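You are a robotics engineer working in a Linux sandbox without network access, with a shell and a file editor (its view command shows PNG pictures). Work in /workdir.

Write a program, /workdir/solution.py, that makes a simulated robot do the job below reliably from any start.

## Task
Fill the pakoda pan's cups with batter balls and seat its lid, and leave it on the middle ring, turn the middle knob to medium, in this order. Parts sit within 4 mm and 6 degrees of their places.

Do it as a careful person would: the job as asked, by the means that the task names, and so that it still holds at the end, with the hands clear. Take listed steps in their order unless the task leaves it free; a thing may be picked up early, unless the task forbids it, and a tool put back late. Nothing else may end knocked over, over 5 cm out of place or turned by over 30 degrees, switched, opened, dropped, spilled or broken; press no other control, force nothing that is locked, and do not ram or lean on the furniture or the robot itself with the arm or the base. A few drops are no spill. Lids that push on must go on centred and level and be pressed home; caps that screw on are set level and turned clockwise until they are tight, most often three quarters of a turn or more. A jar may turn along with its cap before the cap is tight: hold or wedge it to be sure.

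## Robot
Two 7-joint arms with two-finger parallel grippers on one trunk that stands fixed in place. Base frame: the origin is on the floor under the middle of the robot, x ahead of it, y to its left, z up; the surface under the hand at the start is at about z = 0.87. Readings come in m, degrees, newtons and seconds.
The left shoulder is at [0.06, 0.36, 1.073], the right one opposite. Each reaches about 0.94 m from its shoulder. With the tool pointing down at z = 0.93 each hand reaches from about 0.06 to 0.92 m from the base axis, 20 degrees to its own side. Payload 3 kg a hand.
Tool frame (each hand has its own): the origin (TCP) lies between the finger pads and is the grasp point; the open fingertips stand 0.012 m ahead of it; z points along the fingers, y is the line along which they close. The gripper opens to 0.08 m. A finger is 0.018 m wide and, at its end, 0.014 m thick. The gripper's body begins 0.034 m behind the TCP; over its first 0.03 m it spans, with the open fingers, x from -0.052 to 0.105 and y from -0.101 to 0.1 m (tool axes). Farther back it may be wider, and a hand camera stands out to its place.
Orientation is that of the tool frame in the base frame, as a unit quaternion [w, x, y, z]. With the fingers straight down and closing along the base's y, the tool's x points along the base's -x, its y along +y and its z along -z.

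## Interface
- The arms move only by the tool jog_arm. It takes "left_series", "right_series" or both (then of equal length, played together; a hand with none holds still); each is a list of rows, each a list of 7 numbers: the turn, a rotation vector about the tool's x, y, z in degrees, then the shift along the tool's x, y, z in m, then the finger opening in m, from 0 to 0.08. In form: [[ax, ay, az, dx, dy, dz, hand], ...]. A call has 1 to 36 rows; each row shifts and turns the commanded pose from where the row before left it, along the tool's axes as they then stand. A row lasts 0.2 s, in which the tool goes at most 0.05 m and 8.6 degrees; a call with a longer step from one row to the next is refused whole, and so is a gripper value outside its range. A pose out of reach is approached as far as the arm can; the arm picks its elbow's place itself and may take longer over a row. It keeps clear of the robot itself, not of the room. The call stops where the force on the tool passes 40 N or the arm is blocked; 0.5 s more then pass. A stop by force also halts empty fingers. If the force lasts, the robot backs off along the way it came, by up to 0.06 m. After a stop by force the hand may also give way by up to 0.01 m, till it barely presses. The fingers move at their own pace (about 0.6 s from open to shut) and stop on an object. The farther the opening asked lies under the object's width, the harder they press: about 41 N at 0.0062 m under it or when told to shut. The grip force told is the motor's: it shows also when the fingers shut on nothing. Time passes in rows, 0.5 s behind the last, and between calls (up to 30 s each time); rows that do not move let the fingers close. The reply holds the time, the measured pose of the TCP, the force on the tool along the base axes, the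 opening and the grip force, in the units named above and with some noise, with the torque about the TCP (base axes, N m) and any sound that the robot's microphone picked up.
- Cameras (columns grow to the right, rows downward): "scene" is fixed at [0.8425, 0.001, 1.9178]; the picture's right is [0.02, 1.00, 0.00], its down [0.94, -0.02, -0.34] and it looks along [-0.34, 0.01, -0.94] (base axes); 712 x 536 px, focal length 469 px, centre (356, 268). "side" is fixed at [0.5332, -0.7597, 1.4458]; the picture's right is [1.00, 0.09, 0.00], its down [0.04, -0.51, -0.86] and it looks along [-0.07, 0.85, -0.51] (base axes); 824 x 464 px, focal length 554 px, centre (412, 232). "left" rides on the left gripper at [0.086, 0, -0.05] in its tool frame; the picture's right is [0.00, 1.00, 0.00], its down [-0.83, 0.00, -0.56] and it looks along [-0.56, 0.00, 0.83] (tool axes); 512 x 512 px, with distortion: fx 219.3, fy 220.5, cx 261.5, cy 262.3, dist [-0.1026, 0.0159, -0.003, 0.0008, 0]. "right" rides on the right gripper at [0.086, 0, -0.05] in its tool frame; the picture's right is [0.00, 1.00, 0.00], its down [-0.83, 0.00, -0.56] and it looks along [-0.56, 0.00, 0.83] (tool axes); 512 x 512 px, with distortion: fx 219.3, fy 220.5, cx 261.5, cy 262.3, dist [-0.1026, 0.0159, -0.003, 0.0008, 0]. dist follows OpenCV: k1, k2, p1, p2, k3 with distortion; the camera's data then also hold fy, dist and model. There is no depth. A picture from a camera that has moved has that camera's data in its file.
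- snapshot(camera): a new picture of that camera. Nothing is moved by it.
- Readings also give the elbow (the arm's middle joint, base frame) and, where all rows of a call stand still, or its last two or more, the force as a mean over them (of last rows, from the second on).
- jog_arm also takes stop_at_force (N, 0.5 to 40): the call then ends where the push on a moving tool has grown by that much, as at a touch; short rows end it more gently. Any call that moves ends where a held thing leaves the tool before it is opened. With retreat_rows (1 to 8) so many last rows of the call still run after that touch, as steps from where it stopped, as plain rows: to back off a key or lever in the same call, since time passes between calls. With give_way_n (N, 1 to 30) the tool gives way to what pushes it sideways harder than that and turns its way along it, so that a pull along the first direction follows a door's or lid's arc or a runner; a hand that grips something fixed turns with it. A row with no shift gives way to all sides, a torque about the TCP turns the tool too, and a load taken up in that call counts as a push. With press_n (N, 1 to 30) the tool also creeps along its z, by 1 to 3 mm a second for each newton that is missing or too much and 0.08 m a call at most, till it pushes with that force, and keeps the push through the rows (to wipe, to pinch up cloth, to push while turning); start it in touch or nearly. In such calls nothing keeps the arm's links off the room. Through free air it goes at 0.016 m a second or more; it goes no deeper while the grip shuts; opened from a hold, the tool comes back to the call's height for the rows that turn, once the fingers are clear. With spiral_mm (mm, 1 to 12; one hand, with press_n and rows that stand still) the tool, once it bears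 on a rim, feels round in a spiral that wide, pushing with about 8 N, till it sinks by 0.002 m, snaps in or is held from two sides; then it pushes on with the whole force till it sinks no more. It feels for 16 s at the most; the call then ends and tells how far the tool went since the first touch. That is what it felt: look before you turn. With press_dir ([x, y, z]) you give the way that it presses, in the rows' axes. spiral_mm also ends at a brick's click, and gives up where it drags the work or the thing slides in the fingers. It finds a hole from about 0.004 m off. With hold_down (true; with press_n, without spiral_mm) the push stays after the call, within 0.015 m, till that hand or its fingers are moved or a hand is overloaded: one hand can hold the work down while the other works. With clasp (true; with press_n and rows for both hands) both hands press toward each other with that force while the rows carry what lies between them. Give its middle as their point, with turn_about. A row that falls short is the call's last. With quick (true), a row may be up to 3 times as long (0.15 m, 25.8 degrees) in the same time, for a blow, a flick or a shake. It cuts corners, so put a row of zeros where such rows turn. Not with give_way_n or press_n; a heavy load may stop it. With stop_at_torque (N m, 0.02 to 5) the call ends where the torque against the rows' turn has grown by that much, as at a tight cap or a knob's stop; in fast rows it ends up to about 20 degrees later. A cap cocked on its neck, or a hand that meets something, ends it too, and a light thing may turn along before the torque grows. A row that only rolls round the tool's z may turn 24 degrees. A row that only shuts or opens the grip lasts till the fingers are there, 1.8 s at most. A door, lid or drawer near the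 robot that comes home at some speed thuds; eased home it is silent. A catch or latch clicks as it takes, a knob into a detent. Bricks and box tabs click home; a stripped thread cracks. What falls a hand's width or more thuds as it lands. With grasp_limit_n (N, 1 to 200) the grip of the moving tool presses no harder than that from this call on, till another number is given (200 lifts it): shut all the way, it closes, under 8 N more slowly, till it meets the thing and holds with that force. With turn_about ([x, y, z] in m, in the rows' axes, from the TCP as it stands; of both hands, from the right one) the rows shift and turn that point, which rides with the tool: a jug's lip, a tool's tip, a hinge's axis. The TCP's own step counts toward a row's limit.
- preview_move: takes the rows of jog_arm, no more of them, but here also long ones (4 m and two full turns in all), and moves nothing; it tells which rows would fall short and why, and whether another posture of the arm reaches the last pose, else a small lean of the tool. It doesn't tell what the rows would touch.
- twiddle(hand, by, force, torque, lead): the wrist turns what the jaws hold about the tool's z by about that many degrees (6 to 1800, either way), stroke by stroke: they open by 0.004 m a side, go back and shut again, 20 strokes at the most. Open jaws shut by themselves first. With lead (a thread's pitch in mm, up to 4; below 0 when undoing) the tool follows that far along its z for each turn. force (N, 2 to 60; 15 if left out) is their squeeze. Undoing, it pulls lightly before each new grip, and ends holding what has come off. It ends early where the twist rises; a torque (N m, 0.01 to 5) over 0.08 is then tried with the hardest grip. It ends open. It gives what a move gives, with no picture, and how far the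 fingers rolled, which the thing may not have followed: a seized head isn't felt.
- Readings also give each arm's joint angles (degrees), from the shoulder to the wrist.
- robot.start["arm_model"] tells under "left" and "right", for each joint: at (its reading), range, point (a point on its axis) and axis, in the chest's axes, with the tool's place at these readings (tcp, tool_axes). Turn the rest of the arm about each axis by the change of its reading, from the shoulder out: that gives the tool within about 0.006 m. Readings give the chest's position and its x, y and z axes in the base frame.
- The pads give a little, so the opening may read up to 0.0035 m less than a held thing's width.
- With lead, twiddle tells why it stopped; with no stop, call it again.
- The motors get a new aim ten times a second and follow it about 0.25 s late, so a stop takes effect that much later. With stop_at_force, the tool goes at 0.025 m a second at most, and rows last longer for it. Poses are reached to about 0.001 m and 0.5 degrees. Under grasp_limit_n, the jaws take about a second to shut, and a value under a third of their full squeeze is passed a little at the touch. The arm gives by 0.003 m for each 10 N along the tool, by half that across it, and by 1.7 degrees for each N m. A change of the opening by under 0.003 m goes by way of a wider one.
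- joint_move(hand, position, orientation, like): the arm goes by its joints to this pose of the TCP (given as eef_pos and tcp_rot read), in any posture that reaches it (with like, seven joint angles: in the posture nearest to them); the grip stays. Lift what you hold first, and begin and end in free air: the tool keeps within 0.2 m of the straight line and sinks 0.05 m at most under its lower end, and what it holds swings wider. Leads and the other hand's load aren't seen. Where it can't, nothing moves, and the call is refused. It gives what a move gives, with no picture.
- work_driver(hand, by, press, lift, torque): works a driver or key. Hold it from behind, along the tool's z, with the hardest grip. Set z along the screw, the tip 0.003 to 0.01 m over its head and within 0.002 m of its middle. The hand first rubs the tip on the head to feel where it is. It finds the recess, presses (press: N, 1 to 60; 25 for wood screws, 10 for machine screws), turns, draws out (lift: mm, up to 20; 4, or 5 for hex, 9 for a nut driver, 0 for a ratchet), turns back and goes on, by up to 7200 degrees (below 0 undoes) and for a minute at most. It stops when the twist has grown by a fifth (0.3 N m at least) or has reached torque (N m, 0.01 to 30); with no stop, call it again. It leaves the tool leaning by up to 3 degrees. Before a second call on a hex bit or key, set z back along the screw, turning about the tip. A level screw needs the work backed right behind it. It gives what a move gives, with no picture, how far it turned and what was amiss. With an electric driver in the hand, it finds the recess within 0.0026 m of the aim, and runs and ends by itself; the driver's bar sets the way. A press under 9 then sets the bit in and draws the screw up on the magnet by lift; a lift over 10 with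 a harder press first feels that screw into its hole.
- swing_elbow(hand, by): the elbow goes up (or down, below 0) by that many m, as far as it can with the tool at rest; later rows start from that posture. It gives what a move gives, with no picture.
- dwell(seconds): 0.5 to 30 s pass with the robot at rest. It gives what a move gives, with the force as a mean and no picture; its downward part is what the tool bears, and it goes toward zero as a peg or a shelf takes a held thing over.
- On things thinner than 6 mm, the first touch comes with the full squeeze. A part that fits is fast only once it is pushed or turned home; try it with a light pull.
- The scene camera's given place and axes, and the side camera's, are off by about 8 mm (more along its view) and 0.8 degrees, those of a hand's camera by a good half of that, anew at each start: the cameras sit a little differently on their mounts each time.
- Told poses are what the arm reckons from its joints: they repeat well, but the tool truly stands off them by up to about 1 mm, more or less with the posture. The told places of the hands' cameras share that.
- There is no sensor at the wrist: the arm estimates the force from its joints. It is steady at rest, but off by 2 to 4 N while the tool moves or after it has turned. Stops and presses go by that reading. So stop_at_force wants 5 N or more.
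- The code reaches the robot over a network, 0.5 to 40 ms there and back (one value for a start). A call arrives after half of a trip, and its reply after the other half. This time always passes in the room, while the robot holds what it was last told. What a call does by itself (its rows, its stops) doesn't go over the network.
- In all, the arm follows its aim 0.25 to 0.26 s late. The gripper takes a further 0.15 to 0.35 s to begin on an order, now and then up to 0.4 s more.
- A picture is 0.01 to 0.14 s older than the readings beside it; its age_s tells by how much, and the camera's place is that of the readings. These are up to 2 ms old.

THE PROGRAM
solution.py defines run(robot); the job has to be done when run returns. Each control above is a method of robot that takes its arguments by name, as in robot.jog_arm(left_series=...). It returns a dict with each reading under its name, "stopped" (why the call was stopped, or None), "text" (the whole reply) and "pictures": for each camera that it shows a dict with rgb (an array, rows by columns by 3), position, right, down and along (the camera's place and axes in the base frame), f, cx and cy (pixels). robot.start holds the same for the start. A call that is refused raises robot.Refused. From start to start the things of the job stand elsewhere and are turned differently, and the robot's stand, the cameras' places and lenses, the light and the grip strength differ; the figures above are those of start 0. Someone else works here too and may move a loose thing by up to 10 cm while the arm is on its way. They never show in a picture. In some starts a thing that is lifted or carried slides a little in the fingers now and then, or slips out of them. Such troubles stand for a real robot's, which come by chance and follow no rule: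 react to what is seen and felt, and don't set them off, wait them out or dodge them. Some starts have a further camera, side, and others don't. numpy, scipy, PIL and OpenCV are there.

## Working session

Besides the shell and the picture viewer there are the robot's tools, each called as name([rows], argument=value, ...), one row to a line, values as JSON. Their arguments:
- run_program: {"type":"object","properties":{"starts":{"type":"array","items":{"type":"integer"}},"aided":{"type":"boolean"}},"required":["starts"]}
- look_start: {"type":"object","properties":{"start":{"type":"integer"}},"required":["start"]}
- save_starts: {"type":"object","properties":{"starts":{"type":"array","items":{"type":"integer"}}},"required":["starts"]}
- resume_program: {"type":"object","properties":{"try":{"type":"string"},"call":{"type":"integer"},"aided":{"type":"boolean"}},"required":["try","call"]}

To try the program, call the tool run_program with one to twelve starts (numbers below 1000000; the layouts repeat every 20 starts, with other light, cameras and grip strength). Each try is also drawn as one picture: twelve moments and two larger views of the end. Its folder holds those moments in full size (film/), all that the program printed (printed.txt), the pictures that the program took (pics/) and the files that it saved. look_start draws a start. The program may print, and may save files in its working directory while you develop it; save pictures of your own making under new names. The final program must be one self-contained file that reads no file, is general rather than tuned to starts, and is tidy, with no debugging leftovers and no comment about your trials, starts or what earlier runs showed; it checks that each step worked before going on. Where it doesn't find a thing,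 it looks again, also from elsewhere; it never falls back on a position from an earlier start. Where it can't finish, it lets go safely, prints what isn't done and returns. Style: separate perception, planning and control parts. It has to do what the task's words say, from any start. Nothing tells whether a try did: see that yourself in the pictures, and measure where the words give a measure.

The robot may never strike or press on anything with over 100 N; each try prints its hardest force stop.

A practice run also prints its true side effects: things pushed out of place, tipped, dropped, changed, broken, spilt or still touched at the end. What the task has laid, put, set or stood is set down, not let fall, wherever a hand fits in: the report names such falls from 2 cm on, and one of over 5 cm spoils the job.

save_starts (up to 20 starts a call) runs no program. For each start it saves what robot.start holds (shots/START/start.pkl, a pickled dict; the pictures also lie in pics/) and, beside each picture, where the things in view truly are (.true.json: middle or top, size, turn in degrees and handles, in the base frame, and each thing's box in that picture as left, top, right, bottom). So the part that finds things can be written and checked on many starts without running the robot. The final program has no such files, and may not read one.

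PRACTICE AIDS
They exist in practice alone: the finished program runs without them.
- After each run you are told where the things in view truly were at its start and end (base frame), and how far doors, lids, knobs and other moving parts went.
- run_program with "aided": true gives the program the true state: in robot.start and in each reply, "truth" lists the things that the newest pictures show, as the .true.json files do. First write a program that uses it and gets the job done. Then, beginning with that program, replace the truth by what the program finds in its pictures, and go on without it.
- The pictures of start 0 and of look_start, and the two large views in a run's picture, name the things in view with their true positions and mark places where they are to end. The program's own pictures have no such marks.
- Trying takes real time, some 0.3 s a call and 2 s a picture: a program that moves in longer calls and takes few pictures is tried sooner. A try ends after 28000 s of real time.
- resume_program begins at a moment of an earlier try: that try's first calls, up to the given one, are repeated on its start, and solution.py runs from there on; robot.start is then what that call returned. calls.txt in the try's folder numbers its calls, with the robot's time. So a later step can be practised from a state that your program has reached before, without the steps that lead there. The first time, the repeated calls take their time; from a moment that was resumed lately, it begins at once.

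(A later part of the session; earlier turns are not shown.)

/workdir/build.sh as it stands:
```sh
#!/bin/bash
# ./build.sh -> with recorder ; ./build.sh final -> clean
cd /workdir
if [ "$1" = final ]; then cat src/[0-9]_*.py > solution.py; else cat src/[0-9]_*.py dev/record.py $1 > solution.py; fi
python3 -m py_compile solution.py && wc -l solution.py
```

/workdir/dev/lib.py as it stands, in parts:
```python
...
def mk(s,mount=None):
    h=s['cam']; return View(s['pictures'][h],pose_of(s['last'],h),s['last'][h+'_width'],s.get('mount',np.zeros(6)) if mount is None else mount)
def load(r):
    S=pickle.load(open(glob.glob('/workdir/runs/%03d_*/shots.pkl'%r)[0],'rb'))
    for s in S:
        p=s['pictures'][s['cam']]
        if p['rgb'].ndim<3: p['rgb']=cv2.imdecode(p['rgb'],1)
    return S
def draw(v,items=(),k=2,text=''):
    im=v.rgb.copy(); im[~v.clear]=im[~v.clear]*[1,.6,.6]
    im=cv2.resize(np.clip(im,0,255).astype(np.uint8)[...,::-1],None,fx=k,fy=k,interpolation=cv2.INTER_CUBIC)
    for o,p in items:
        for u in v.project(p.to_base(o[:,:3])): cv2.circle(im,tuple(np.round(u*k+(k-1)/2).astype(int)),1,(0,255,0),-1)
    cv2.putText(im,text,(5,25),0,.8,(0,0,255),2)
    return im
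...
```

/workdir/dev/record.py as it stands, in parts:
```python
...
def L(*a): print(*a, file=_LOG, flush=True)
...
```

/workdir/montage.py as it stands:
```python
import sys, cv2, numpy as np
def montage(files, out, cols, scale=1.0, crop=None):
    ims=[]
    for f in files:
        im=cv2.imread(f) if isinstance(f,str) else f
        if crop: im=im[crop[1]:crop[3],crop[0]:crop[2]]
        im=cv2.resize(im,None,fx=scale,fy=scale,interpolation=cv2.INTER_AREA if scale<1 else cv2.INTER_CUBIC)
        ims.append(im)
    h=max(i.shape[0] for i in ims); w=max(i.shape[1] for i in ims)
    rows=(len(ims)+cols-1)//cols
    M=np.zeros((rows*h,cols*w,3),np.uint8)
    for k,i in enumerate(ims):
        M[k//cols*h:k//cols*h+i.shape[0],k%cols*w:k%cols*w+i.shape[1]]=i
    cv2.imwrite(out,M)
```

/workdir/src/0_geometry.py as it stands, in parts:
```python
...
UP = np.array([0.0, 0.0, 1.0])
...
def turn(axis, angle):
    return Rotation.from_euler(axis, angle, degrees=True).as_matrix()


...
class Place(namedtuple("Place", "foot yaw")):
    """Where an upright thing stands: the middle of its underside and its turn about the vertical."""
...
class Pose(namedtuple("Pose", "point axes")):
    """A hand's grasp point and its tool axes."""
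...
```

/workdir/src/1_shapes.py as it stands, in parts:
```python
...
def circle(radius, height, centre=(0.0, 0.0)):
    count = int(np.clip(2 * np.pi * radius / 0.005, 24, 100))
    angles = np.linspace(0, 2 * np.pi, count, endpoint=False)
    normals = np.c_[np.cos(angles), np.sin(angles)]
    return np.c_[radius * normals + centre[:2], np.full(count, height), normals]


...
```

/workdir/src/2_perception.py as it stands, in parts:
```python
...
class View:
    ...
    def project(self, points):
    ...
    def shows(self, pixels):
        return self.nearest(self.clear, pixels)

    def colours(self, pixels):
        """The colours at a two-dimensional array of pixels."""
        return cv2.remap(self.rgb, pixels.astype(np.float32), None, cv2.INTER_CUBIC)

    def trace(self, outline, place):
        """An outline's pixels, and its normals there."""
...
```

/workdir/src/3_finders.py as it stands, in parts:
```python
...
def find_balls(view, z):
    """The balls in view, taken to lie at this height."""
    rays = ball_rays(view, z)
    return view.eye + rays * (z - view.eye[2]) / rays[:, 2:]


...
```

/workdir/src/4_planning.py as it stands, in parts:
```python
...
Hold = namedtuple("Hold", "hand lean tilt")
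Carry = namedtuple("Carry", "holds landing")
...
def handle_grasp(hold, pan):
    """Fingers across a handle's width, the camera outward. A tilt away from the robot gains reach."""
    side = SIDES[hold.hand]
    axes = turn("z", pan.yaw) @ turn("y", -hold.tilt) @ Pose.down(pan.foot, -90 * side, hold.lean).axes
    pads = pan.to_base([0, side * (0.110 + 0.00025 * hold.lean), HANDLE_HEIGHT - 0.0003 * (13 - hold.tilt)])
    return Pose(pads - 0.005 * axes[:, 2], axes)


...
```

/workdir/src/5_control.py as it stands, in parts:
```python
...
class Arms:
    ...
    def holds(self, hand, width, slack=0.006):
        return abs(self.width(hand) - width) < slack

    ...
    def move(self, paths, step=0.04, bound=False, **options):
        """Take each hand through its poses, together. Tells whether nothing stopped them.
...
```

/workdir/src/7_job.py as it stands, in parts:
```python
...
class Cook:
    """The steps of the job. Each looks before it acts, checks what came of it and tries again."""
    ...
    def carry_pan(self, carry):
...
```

```bash
cd /workdir; cut -c1-180 runs/009*/log.txt | sed 's/_run\///; s/x_pan\/lead_pan//'
```

```text
1 309.6 carry_pan/lead_pan left 5 [0.4607, 0.1752, 0.9117] F [-3.0, 3.8, -7.0] w 0.0536 29.1
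1 309.6 carry_pan/lead_pan right 5 [0.4635, -0.05, 0.9077] F [-1.2, -5.4, -7.5] w 0.0519 29.0
       [('ring', [0.894, 0.054, 0.916], -90.0, None), (' pan', [0.463, 0.068, 0.901], -90.0, 0), (' lid', [0.464, 0.068, 0.937], -89.0, 0)]
2 317.1 carry_pan/lead_pan left 34 [0.8647, 0.1401, 0.9514] F [-1.5, 3.6, -6.3] w 0.0536 29.1
2 317.1 carry_pan/lead_pan right 34 [0.8269, -0.082, 0.9456] F [0.2, -5.6, -5.5] w 0.0519 29.4
       [('ring', [0.894, 0.054, 0.916], -90.0, None), (' pan', [0.847, 0.034, 0.939], -100.0, 0), (' lid', [0.849, 0.034, 0.976], -100.0, 0)]
3 319.4 carry_pan/lead_pan left 9 [0.8648, 0.1404, 0.9427] F [-1.6, 3.5, -4.5] w 0.0536 28.8
3 319.4 carry_pan/lead_pan right 9 [0.8271, -0.0819, 0.9369] F [0.0, -6.0, -0.5] w 0.0519 29.2
       [('ring', [0.894, 0.054, 0.916], -90.0, None), (' pan', [0.847, 0.034, 0.931], -100.0, 0), (' lid', [0.849, 0.034, 0.967], -100.0, 0)]
4 320.8 carry_pan/leave_handles/grip left 2 [0.8645, 0.1377, 0.9443] F [-0.2, 1.0, -2.5] w 0.0636 0.0
       [('ring', [0.894, 0.054, 0.916], -90.0, None), (' pan', [0.848, 0.036, 0.931], -100.0, 0), (' lid', [0.849, 0.036, 0.967], -100.0, 0)]
5 322.5 carry_pan/leave_handles left 6 [0.8568, 0.1403, 0.9738] F [-0.6, 1.2, -1.8] w 0.0636 0.1
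       [('ring', [0.894, 0.054, 0.916], -90.0, None), (' pan', [0.848, 0.036, 0.931], -100.0, 0), (' lid', [0.849, 0.036, 0.967], -100.0, 0)]
6 327.2 carry_pan/park/travel left 21 [0.418, 0.4989, 1.1996] F [-2.0, 0.9, -0.3] w 0.0636 0.0
7 328.5  right 4 [0.8283, -0.078, 0.9369] F [-4.3, -4.9, 2.2] w 0.0519 29.3
       [('ring', [0.894, 0.054, 0.916], -90.0, None), (' pan', [0.851, 0.038, 0.93], -101.0, 0), (' lid', [0.853, 0.037, 0.967], -101.0, 0)]
8 329.9  right 4 [0.8297, -0.0752, 0.9369] F [-2.3, -1.4, 1.3] w 0.0521 29.4
       [('ring', [0.894, 0.054, 0.916], -90.0, None), (' pan', [0.855, 0.04, 0.93], -102.0, 0), (' lid', [0.856, 0.04, 0.967], -102.0, 0)]
9 331.2  right 4 [0.8318, -0.0718, 0.9368] F [3.5, -1.3, -0.1] w 0.0521 28.9
       [('ring', [0.894, 0.054, 0.916], -90.0, None), (' pan', [0.86, 0.042, 0.93], -104.0, 0), (' lid', [0.862, 0.042, 0.967], -104.0, 0)]
10 332.5  right 4 [0.8333, -0.0697, 0.9366] F [0.7, -2.6, 1.9] w 0.0521 29.4
       [('ring', [0.894, 0.054, 0.916], -90.0, None), (' pan', [0.864, 0.044, 0.93], -105.0, 0), (' lid', [0.866, 0.043, 0.967], -105.0, 0)]
11 333.9  right 4 [0.8353, -0.0658, 0.9367] F [0.1, -3.0, -2.8] w 0.0521 28.7
       [('ring', [0.894, 0.054, 0.916], -90.0, None), (' pan', [0.87, 0.047, 0.931], -107.0, 0), (' lid', [0.871, 0.046, 0.967], -107.0, 0)]
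12 335.2  right 4 [0.8373, -0.0631, 0.9366] F [1.1, -1.9, -2.3] w 0.0521 29.1
       [('ring', [0.894, 0.054, 0.916], -90.0, None), (' pan', [0.874, 0.049, 0.93], -108.0, 0), (' lid', [0.876, 0.048, 0.967], -108.0, 0)]
13 336.5  right 4 [0.839, -0.0602, 0.9365] F [0.6, -1.4, -2.6] w 0.0521 29.2
       [('ring', [0.894, 0.054, 0.916], -90.0, None), (' pan', [0.879, 0.05, 0.93], -110.0, 0), (' lid', [0.88, 0.05, 0.967], -109.0, 0)]
14 337.9  right 4 [0.8406, -0.057, 0.9366] F [-0.8, -3.1, -2.0] w 0.0521 29.0
       [('ring', [0.894, 0.054, 0.916], -90.0, None), (' pan', [0.883, 0.053, 0.93], -111.0, 0), (' lid', [0.884, 0.052, 0.967], -111.0, 0)]
15 339.2  right 4 [0.8426, -0.0536, 0.9365] F [-1.8, -2.4, -0.6] w 0.0521 29.2
       [('ring', [0.894, 0.054, 0.916], -90.0, None), (' pan', [0.888, 0.055, 0.93], -113.0, 0), (' lid', [0.889, 0.054, 0.967], -112.0, 0)]
16 340.5  right 4 [0.8448, -0.0501, 0.9366] F [0.8, -0.2, -3.5] w 0.0521 29.1
       [('ring', [0.894, 0.054, 0.916], -90.0, None), (' pan', [0.893, 0.057, 0.931], -114.0, 0), (' lid', [0.894, 0.056, 0.967], -114.0, 0)]
17 341.9  right 4 [0.8431, -0.0532, 0.9361] F [2.6, 0.6, -0.3] w 0.0521 28.5
       [('ring', [0.894, 0.054, 0.916], -90.0, None), (' pan', [0.89, 0.054, 0.93], -114.0, 0), (' lid', [0.891, 0.053, 0.967], -113.0, 0)]
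18 344.0  right 8 [0.8375, -0.0634, 0.9365] F [3.9, -0.2, -1.6] w 0.0521 29.1
       [('ring', [0.894, 0.054, 0.916], -90.0, None), (' pan', [0.876, 0.048, 0.931], -109.0, 0), (' lid', [0.876, 0.046, 0.967], -108.0, 0)]
19 346.1  right 8 [0.8325, -0.0722, 0.9363] F [2.2, 0.7, -1.7] w 0.0521 29.4
       [('ring', [0.894, 0.054, 0.916], -90.0, None), (' pan', [0.862, 0.042, 0.931], -104.0, 0), (' lid', [0.863, 0.04, 0.967], -104.0, 0)]
20 348.2  right 8 [0.827, -0.0799, 0.9361] F [1.0, -0.3, -0.5] w 0.0521 29.2
       [('ring', [0.894, 0.054, 0.916], -90.0, None), (' pan', [0.848, 0.036, 0.931], -100.0, 0), (' lid', [0.849, 0.035, 0.967], -100.0, 0)]
21 349.8  right 5 [0.827, -0.0797, 0.9383] F [2.0, 0.0, -6.8] w 0.0521 28.9
       [('ring', [0.894, 0.054, 0.916], -90.0, None), (' pan', [0.848, 0.036, 0.931], -100.0, 1), (' lid', [0.849, 0.035, 0.968], -100.0, 1)]
22 351.1  right 4 [0.828, -0.0773, 0.9389] F [0.6, -0.5, -7.4] w 0.0519 29.4
       [('ring', [0.894, 0.054, 0.916], -90.0, None), (' pan', [0.851, 0.038, 0.932], -101.0, 1), (' lid', [0.852, 0.037, 0.968], -101.0, 1)]
23 352.4  right 4 [0.8299, -0.0744, 0.9391] F [-1.3, -1.0, -6.4] w 0.0519 29.5
       [('ring', [0.894, 0.054, 0.916], -90.0, None), (' pan', [0.856, 0.04, 0.932], -103.0, 1), (' lid', [0.857, 0.04, 0.968], -102.0, 1)]
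24 353.8  right 4 [0.8318, -0.0718, 0.9393] F [-0.7, -1.6, -3.6] w 0.0519 29.2
       [('ring', [0.894, 0.054, 0.916], -90.0, None), (' pan', [0.86, 0.042, 0.932], -104.0, 1), (' lid', [0.861, 0.042, 0.968], -103.0, 1)]
25 355.1  right 4 [0.8332, -0.0696, 0.9396] F [-2.3, -2.2, -5.1] w 0.0519 28.7
       [('ring', [0.895, 0.054, 0.916], -90.0, None), (' pan', [0.864, 0.044, 0.932], -105.0, 1), (' lid', [0.865, 0.043, 0.968], -104.0, 1)]
26 356.4  right 4 [0.8346, -0.066, 0.9397] F [-2.6, -3.2, -3.7] w 0.0521 28.6
       [('ring', [0.899, 0.057, 0.916], -90.0, None), (' pan', [0.868, 0.047, 0.932], -106.0, 1), (' lid', [0.869, 0.046, 0.968], -106.0, 1)]
27 357.8  right 4 [0.836, -0.0626, 0.9391] F [-2.5, -2.9, -5.2] w 0.0521 28.7
       [('ring', [0.904, 0.059, 0.916], -90.0, None), (' pan', [0.872, 0.049, 0.932], -108.0, 1), (' lid', [0.873, 0.048, 0.968], -107.0, 1)]
28 359.1  right 4 [0.838, -0.0601, 0.9392] F [-1.6, -2.6, -5.1] w 0.0521 28.8
       [('ring', [0.91, 0.059, 0.915], -90.0, None), (' pan', [0.877, 0.05, 0.93], -110.0, 1), (' lid', [0.878, 0.05, 0.967], -109.0, 1)]
29 360.4  right 4 [0.8393, -0.057, 0.9399] F [-3.7, -3.6, -5.7] w 0.0521 29.1
       [('ring', [0.914, 0.061, 0.915], -90.0, None), (' pan', [0.88, 0.053, 0.931], -110.0, 2), (' lid', [0.881, 0.052, 0.967], -110.0, 2)]
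30 361.8  right 4 [0.8408, -0.0545, 0.94] F [-6.9, -5.4, -3.6] w 0.0521 28.8
       [('ring', [0.918, 0.061, 0.915], -90.0, None), (' pan', [0.884, 0.055, 0.931], -112.0, 2), (' lid', [0.885, 0.054, 0.967], -111.0, 2)]
31 363.1  right 4 [0.8428, -0.0506, 0.9397] F [-3.7, -2.9, -4.7] w 0.0521 28.6
       [('ring', [0.925, 0.061, 0.915], -90.0, None), (' pan', [0.89, 0.057, 0.931], -114.0, 1), (' lid', [0.891, 0.056, 0.967], -113.0, 1)]
```

```bash
cd /workdir/dev; python3 - <<'EOF'
from lib import *
S=load(8)
def ortho(v,c,hx,hy,res):
    X,Y=np.meshgrid(np.arange(-hx,hx,res),np.arange(-hy,hy,res),indexing='ij')
    im=v.colours(v.project(np.dstack([X,Y,0*X])+c)).clip(0,255).astype(np.uint8)[...,::-1].copy()
    for i in range(-30,31):
        for j in range(-30,31):
            if i%5==0 or j%5==0: cv2.circle(im,(int(round((hy+j*.01)/res)),int(round((hx+i*.01)/res))),2 if i%5==0 and j%5==0 else 1,(0,0,255),-1)
    return im
montage([ortho(mk(S[i]),[.894,.054,z],.26,.16,.0005) for i,z in ((47,.916),(47,.893),(46,.893))],'/workdir/v/a.png',3)
EOF
cd /workdir; cat > dev/x1.py <<'EOF'
def _run(robot):
    c=Cook(robot); a,s=c.arms,c.scene
    a.openings={'left':0.0,'right':0.0}
    s.pan=Place(np.array([0.4626,0.0674,0.874]),0.5); s.ring=np.array([.894,.054,.916]); s.frying_pan=Place(np.array([0.7873, 0.2979, 0.916]),-113)
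    carry=Carry((Hold('left',-10,13),Hold('right',20,0)),Place(np.array([0.8472, 0.0335, 0.916]),-10))
    c.carry_pan(carry)
    p0=s.pan; hold=carry.holds[1]
    def x_pan(f,up=0,roll=0):
        p=Place(p0.foot+f*(s.ring-p0.foot)+up*UP,-10-15*f); g=handle_grasp(hold,p); R=turn('z',p.yaw)@turn('y',-roll)@turn('z',-p.yaw)
        L('---',f,up,roll)
        a.move({'right':[Pose(p.foot+R@(g.point-p.foot),R@g.axes)]},step=0.002,bound=True)
    for up in (.003,0,.006):
        for f in (0,.5,1): x_pan(f,up,4)
        x_pan(1); x_pan(0)
    for f in (0,.25,.5,.75,1): x_pan(f,-.001,0)
EOF
./build.sh dev/x1.py
```

```text
1186 solution.py
```

View /workdir/v/a.png

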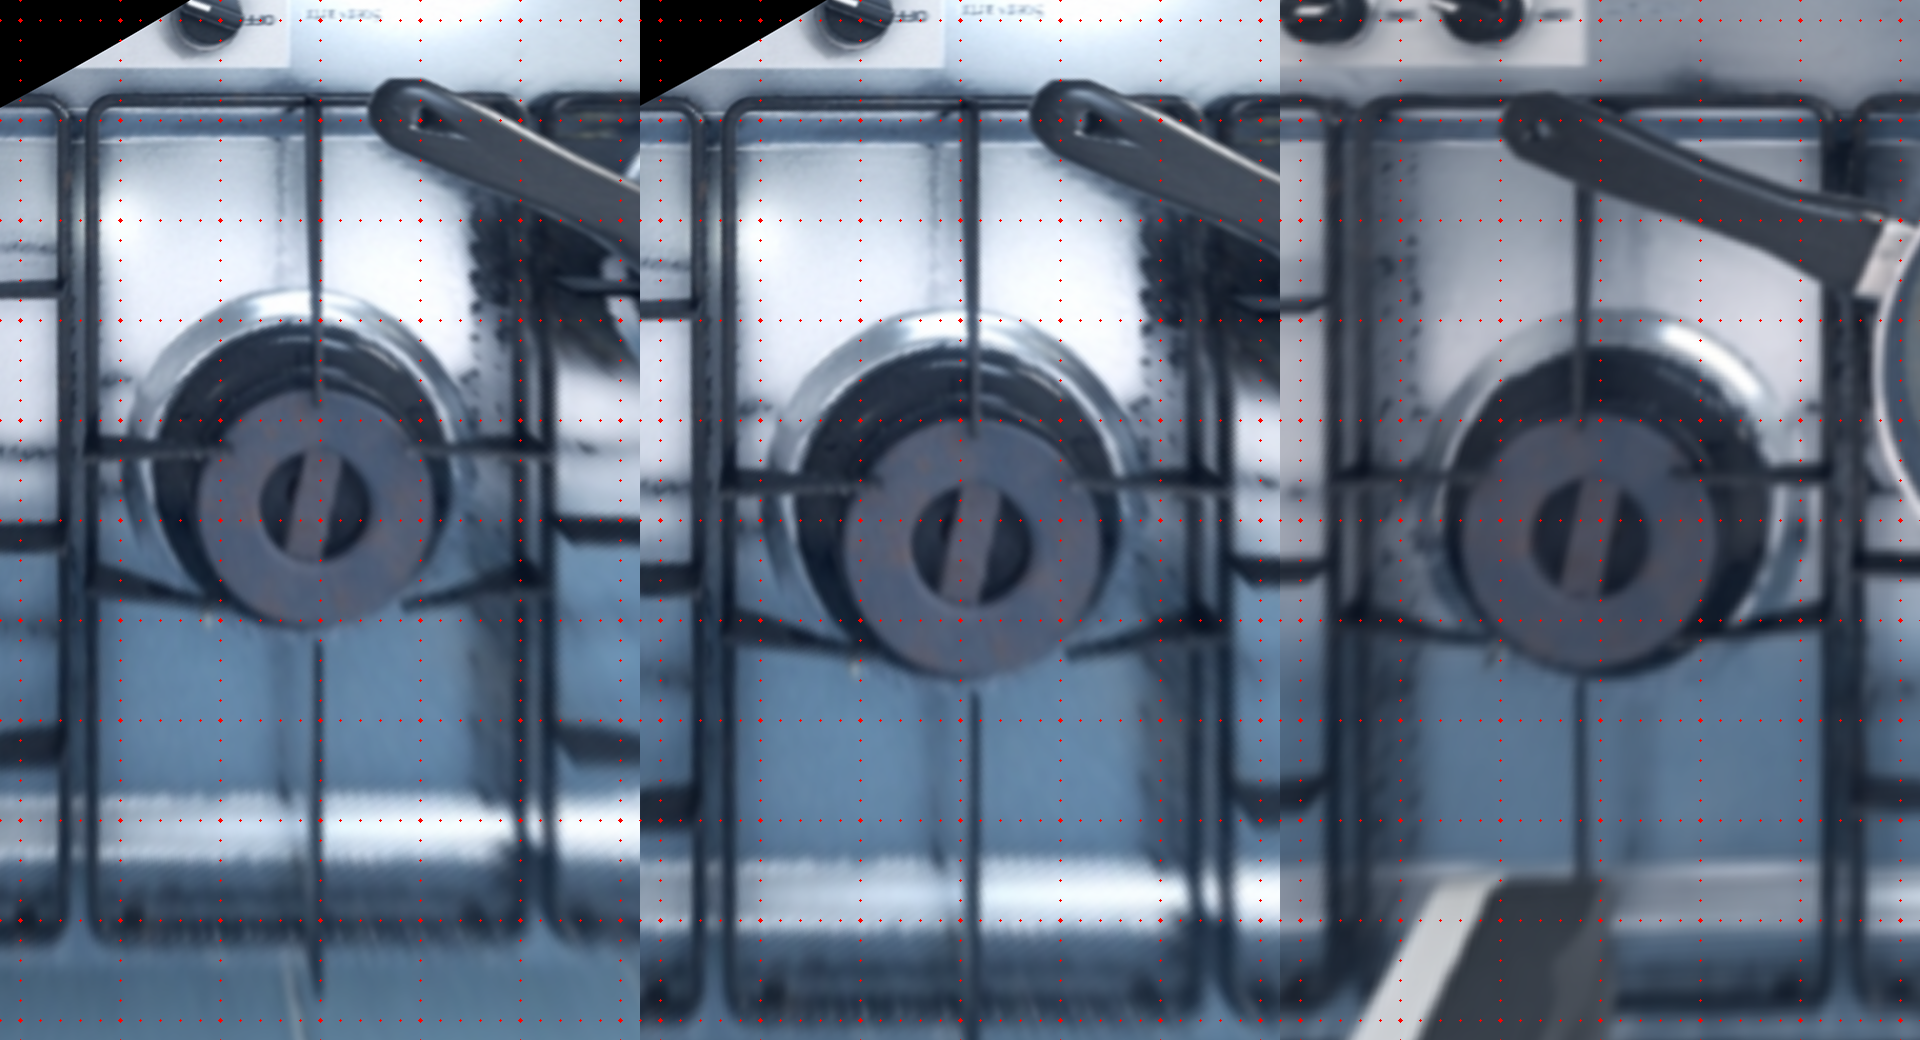

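resume_program(try="008_start1", call=166, aided=true)

```text
start 1: the program ran to its end; ended at 375 s after 26 calls; force stops 0; side effects: wj pan is still touched; picture: runs/010_start1/film.png
truly, at the start (base frame, m): middle ring top [0.894, 0.054, 0.916], turned -90.0 degrees; pakoda pan middle [0.461, 0.067, 0.888], turned -90.0 degrees; batter ball middle [0.426, -0.119, 0.888], turned -90.0 degrees; batter ball middle [0.352, -0.331, 0.884], turned -125.0 degrees; batter ball middle [0.53, -0.272, 0.888], turned 5.0 degrees; batter ball middle [0.411, -0.257, 0.888], turned -88.0 degrees; batter ball middle [0.456, -0.34, 0.884], turned 28.0 degrees; batter ball middle [0.552, -0.127, 0.888], turned 130.0 degrees; batter ball middle [0.464, -0.198, 0.888], turned -74.0 degrees; glass lid middle [0.459, 0.322, 0.904], turned -90.0 degrees; middle knob middle [0.638, -0.156, 0.904], turned to 0.0 degrees (shut 0.0, open 160.0); pakoda middle [0.748, 0.248, 0.933], turned 43.0 degrees; pakoda middle [0.738, 0.294, 0.933], turned 82.0 degrees; frying pan middle [0.754, 0.224, 0.948], turned -114.0 degrees; pakoda middle [0.784, 0.276, 0.932], turned 129.0 degrees; front right knob middle [0.638, -0.312, 0.904], turned to 0.0 degrees (shut 0.0, open 160.0)
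truly, at the end (base frame, m): middle ring top [0.925, 0.056, 0.914], turned -91.0 degrees; pakoda pan middle [0.888, 0.058, 0.929], turned -113.0 degrees; batter ball middle [0.887, 0.057, 0.933], turned -103.0 degrees; batter ball middle [0.866, 0.006, 0.934], turned -130.0 degrees; batter ball middle [0.832, 0.05, 0.934], turned -78.0 degrees; batter ball middle [0.854, 0.104, 0.934], turned 151.0 degrees; batter ball middle [0.922, 0.014, 0.933], turned -49.0 degrees; batter ball middle [0.943, 0.067, 0.933], turned 136.0 degrees; batter ball middle [0.91, 0.108, 0.933], turned -26.0 degrees; glass lid middle [0.888, 0.056, 0.965], turned -112.0 degrees; middle knob middle [0.638, -0.156, 0.904], turned to 0.0 degrees (shut 0.0, open 160.0); wok burner crown middle [0.894, 0.054, 0.894], turned -90.0 degrees; wok burner cap middle [0.905, 0.055, 0.905], turned -91.0 degrees; middle pan support middle [0.938, 0.055, 0.902], turned -91.0 degrees; small burner cap middle [0.783, -0.208, 0.906], turned -90.0 degrees; right pan support middle [0.907, -0.208, 0.903], turned -90.0 degrees
truly, parts that move: middle knob turns from 0 (shut) to 160 (open) degrees: 0 at the start, 0 to 0 on the way, 0 at the end; front right knob turns from 0 (shut) to 160 (open) degrees: 0 at the start, 0 to 0 on the way, 0 at the end; back left knob turns from 0 (shut) to 160 (open) degrees: 0 at the start, 0 to 0 on the way, 0 at the end; front left knob turns from 0 (shut) to 160 (open) degrees: 160 at the start, 160 to 160 on the way, 160 at the end; back right knob turns from 0 (shut) to 160 (open) degrees: 0 at the start, 0 to 0 on the way, 0 at the end
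calls 26 pictures 0 t 374.7
```

```bash
cd /workdir; cut -c1-180 runs/010*/log.txt | sed 's/_run\///; s/x_pan//' | tail -n +15
```

```text
--- 0 0.003 4
7 328.4  right 4 [0.8247, -0.0807, 0.9386] F [2.6, -2.7, -1.7] w 0.0521 29.0
       [('ring', [0.894, 0.054, 0.916], -90.0, None), (' pan', [0.846, 0.035, 0.934], -100.0, 2), (' lid', [0.846, 0.035, 0.97], -100.0, 2)]
--- 0.5 0.003 4
8 331.1  right 11 [0.8327, -0.0659, 0.9386] F [-0.5, -2.1, -1.0] w 0.0522 29.1
       [('ring', [0.894, 0.054, 0.916], -90.0, None), (' pan', [0.866, 0.047, 0.932], -107.0, 1), (' lid', [0.867, 0.047, 0.968], -106.0, 1)]
--- 1 0.003 4
9 334.1  right 12 [0.8422, -0.0507, 0.939] F [-0.7, -3.3, -3.9] w 0.0522 29.0
       [('ring', [0.894, 0.054, 0.916], -90.0, None), (' pan', [0.89, 0.057, 0.932], -114.0, 2), (' lid', [0.891, 0.057, 0.969], -113.0, 2)]
--- 1 0 0
10 335.4  right 4 [0.8445, -0.0499, 0.9368] F [-0.8, -0.7, 0.0] w 0.0521 29.1
       [('ring', [0.894, 0.054, 0.916], -90.0, None), (' pan', [0.893, 0.057, 0.93], -114.0, 0), (' lid', [0.894, 0.057, 0.967], -114.0, 0)]
--- 0 0 0
11 339.9  right 20 [0.8267, -0.08, 0.9369] F [4.6, 2.6, -1.8] w 0.0521 28.8
       [('ring', [0.894, 0.054, 0.916], -90.0, None), (' pan', [0.848, 0.036, 0.93], -100.0, 0), (' lid', [0.85, 0.035, 0.967], -100.0, 0)]
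--- 0 0 4
12 341.1  right 3 [0.8249, -0.0813, 0.9365] F [3.7, -2.9, 0.1] w 0.0521 28.8
       [('ring', [0.894, 0.054, 0.916], -90.0, None), (' pan', [0.847, 0.035, 0.933], -100.0, 2), (' lid', [0.848, 0.034, 0.969], -100.0, 2)]
--- 0.5 0 4
13 343.8  right 11 [0.8324, -0.0665, 0.9364] F [-1.2, -3.1, -2.1] w 0.0524 29.2
       [('ring', [0.894, 0.054, 0.916], -90.0, None), (' pan', [0.866, 0.046, 0.931], -107.0, 0), (' lid', [0.868, 0.046, 0.967], -106.0, 0)]
--- 1 0 4
14 346.7  right 12 [0.8416, -0.0502, 0.9367] F [-0.6, -2.1, -2.2] w 0.0524 28.8
       [('ring', [0.894, 0.054, 0.916], -90.0, None), (' pan', [0.89, 0.057, 0.931], -114.0, 0), (' lid', [0.891, 0.056, 0.967], -114.0, 0)]
--- 1 0 0
15 347.9  right 3 [0.8441, -0.0503, 0.9363] F [1.1, -0.4, -4.6] w 0.0521 28.8
       [('ring', [0.894, 0.054, 0.916], -90.0, None), (' pan', [0.893, 0.057, 0.93], -114.0, 0), (' lid', [0.894, 0.056, 0.967], -114.0, 0)]
--- 0 0 0
16 352.4  right 20 [0.8271, -0.0804, 0.9364] F [-2.0, -0.4, -1.4] w 0.0521 29.2
       [('ring', [0.894, 0.054, 0.916], -90.0, None), (' pan', [0.848, 0.036, 0.93], -100.0, 0), (' lid', [0.849, 0.035, 0.967], -100.0, 0)]
--- 0 0.006 4
17 354.1  right 6 [0.8246, -0.0808, 0.9416] F [0.6, 0.4, -3.1] w 0.0519 29.0
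       [('ring', [0.894, 0.054, 0.916], -90.0, None), (' pan', [0.846, 0.035, 0.934], -100.0, 3), (' lid', [0.846, 0.035, 0.971], -100.0, 3)]
--- 0.5 0.006 4
18 356.9  right 11 [0.8329, -0.0665, 0.942] F [-0.4, -2.3, -2.3] w 0.0521 28.5
       [('ring', [0.894, 0.054, 0.916], -90.0, None), (' pan', [0.867, 0.046, 0.934], -107.0, 3), (' lid', [0.867, 0.046, 0.97], -106.0, 3)]
--- 1 0.006 4
19 359.8  right 12 [0.8418, -0.0506, 0.9426] F [0.1, 0.2, -3.6] w 0.0521 29.2
       [('ring', [0.894, 0.054, 0.916], -90.0, None), (' pan', [0.89, 0.057, 0.934], -114.0, 3), (' lid', [0.89, 0.057, 0.971], -114.0, 3)]
--- 1 0 0
20 361.5  right 6 [0.8441, -0.0512, 0.9364] F [1.0, 0.4, -4.1] w 0.0521 28.4
       [('ring', [0.894, 0.054, 0.916], -90.0, None), (' pan', [0.892, 0.056, 0.931], -114.0, 0), (' lid', [0.893, 0.055, 0.967], -114.0, 0)]
--- 0 0 0
21 366.1  right 20 [0.8269, -0.0808, 0.9365] F [0.0, 0.4, -3.6] w 0.0521 29.0
       [('ring', [0.894, 0.054, 0.916], -90.0, None), (' pan', [0.848, 0.035, 0.93], -100.0, 0), (' lid', [0.849, 0.034, 0.967], -100.0, 0)]
--- 0 -0.001 0
22 367.2  right 3 [0.8271, -0.0809, 0.9365] F [-0.1, -0.7, -1.9] w 0.0521 28.5
       [('ring', [0.894, 0.054, 0.916], -90.0, None), (' pan', [0.848, 0.035, 0.931], -100.0, 0), (' lid', [0.849, 0.034, 0.967], -100.0, 0)]
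--- 0.25 -0.001 0
23 368.9  right 6 [0.8294, -0.0729, 0.9367] F [-3.5, -2.4, -2.0] w 0.0521 28.8
       [('ring', [0.896, 0.054, 0.916], -90.0, None), (' pan', [0.855, 0.042, 0.931], -102.0, 0), (' lid', [0.856, 0.041, 0.967], -102.0, 0)]
--- 0.5 -0.001 0
24 370.9  right 7 [0.8332, -0.0653, 0.9366] F [-3.6, -1.7, 1.0] w 0.0521 29.3
       [('ring', [0.904, 0.055, 0.916], -90.0, None), (' pan', [0.865, 0.048, 0.931], -106.0, 0), (' lid', [0.866, 0.046, 0.967], -105.0, 0)]
--- 0.75 -0.001 0
25 372.8  right 7 [0.8371, -0.0581, 0.9352] F [-5.6, -0.6, -0.7] w 0.0521 28.9
       [('ring', [0.913, 0.054, 0.914], -90.0, None), (' pan', [0.876, 0.053, 0.929], -109.0, 1), (' lid', [0.877, 0.051, 0.965], -109.0, 1)]
--- 1 -0.001 0
26 374.7  right 7 [0.8424, -0.0512, 0.9354] F [-5.4, -3.4, -0.5] w 0.0521 29.2
       [('ring', [0.925, 0.056, 0.914], -91.0, None), (' pan', [0.888, 0.058, 0.929], -113.0, 1), (' lid', [0.888, 0.056, 0.965], -112.0, 1)]
```

```bash
cd /workdir/dev; grep -E "^(9[6-9]|10[0-7]) " ../runs/008_start1/log.txt | cut -c1-120; cat > t6.py <<'EOF'
from lib import *
S=load(8)
def prof(v,foot,rs,zs):
    A=np.zeros((len(zs),len(rs)))
    for i,z in enumerate(zs):
        for j,r in enumerate(rs):
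            o=circle(.09,0); o[:,:2]*=r/.09; o[:,2]=z
            p,n=v.trace(o,Place(foot,0)); ok=v.shows(p)
            g=(v.colours((p+.5*n)[None])-v.colours((p-.5*n)[None]))[0].mean(1)[ok]
            A[i,j]=abs(np.tanh(g/15).mean())
    return A
def show(views,foot,rs,zs):
    A=np.stack([prof(v,foot,rs,zs) for v in views]+[np.zeros((len(zs),len(rs)))]*(3-len(views)),-1)
    im=cv2.resize((A*255).astype(np.uint8),None,fx=9,fy=9,interpolation=cv2.INTER_CUBIC)
    for j,r in enumerate(rs):
        if round(r*2000)%10==0: cv2.line(im,(j*9+4,0),(j*9+4,999),(90,90,90)); cv2.putText(im,'%d'%round(r*1000),(j*9,12),0,.45,(255,255,255))
    for i,z in enumerate(zs):
        if round(z*2000)%10==0: cv2.line(im,(0,i*9+4),(999,i*9+4),(90,90,90)); cv2.putText(im,'%d'%round(z*1000),(0,i*9+4),0,.45,(255,255,255))
    return im
a=np.arange
V=lambda *i:[mk(S[k]) for k in i]
ims=[show(V(41,42),np.array([.4597,.3223,.874]),a(.075,.0995,.0005),a(-.004,.02,.0005)),
show(V(41,42),np.array([.4597,.3223,.874]),a(.005,.0295,.0005),a(.044,.068,.0005)),
show(V(44,45,50),np.array([.4628,.0675,.895]),a(.075,.0995,.0005),a(-.004,.02,.0005)),
show(V(44,45,50),np.array([.4628,.0675,.895]),a(.005,.0295,.0005),a(.044,.068,.0005)),
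show(V(46,47,48),np.array([.8945,.054,.916]),a(.045,.0695,.0005),a(-.02,.004,.0005)),
show(V(46,47,48),np.array([.8945,.054,.916]),a(.015,.0395,.0005),a(-.02,.004,.0005))]
ims+=[cv2.resize(draw(v,[],2)[100:800,150:850],(441,441)) for v in V(42,45)]
montage(ims,'/workdir/v/a.png',4)
for i,s in enumerate(S):
    if 96<s['n']<108: print(i,s['n'],s['tag'],find_balls(mk(s),.888).round(3).tolist())
EOF
python3 t6.py
```

```text
96 178.3 fill_cups/pick_ball/travel right 16 [0.5382, -0.3063, 1.0282] F [0.6, -0.6, 1.0] w 0.0481 0.0
97 PIC 29 fill_cups/pick_ball
98 181.0 fill_cups/pick_ball right 10 [0.4562, -0.3378, 0.9523] F [-0.7, -3.1, 1.1] w 0.0481 0.1
99 PIC 30 fill_cups/pick_ball
100 184.2 fill_cups/pick_ball/travel right 13 [0.5371, -0.3078, 1.0305] F [0.9, -0.4, 1.1] w 0.0481 0.0
101 PIC 31 fill_cups/pick_ball
102 187.6 fill_cups/find_pan/travel right 14 [0.5075, 0.0842, 1.0235] F [0.9, -1.1, 2.0] w 0.0481 0.1
103 PIC 32 fill_cups/find_pan
104 191.0 fill_cups/find_loose_balls/travel right 12 [0.496, -0.1824, 1.1288] F [0.6, 0.9, 1.0] w 0.0481 0.1
105 PIC 33 fill_cups/find_loose_balls
106 193.4 fill_cups/pick_ball/travel right 9 [0.4367, -0.2987, 1.0305] F [-1.1, -0.9, 0.1] w 0.0481 0.1
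107 PIC 34 fill_cups/pick_ball
29 97 fill_cups/pick_ball [[0.456, -0.338, 0.888]]
30 99 fill_cups/pick_ball [[0.358, -0.335, 0.888], [0.399, -0.413, 0.888]]
31 101 fill_cups/pick_ball []
32 103 fill_cups/find_pan [[0.512, 0.097, 0.888], [0.508, 0.041, 0.888], [0.464, 0.125, 0.888], [0.462, 0.068, 0.888], [0.462, 0.014, 0.888], [0.413, 0.097, 0.888], [0.413, 0.04, 0.888]]
33 105 fill_cups/find_loose_balls [[0.512, 0.104, 0.888], [0.463, 0.076, 0.888], [0.413, 0.103, 0.888], [0.413, 0.047, 0.888], [0.397, -0.411, 0.888], [0.356, -0.327, 0.888]]
34 107 fill_cups/pick_ball [[0.395, -0.414, 0.888], [0.355, -0.33, 0.888]]
```

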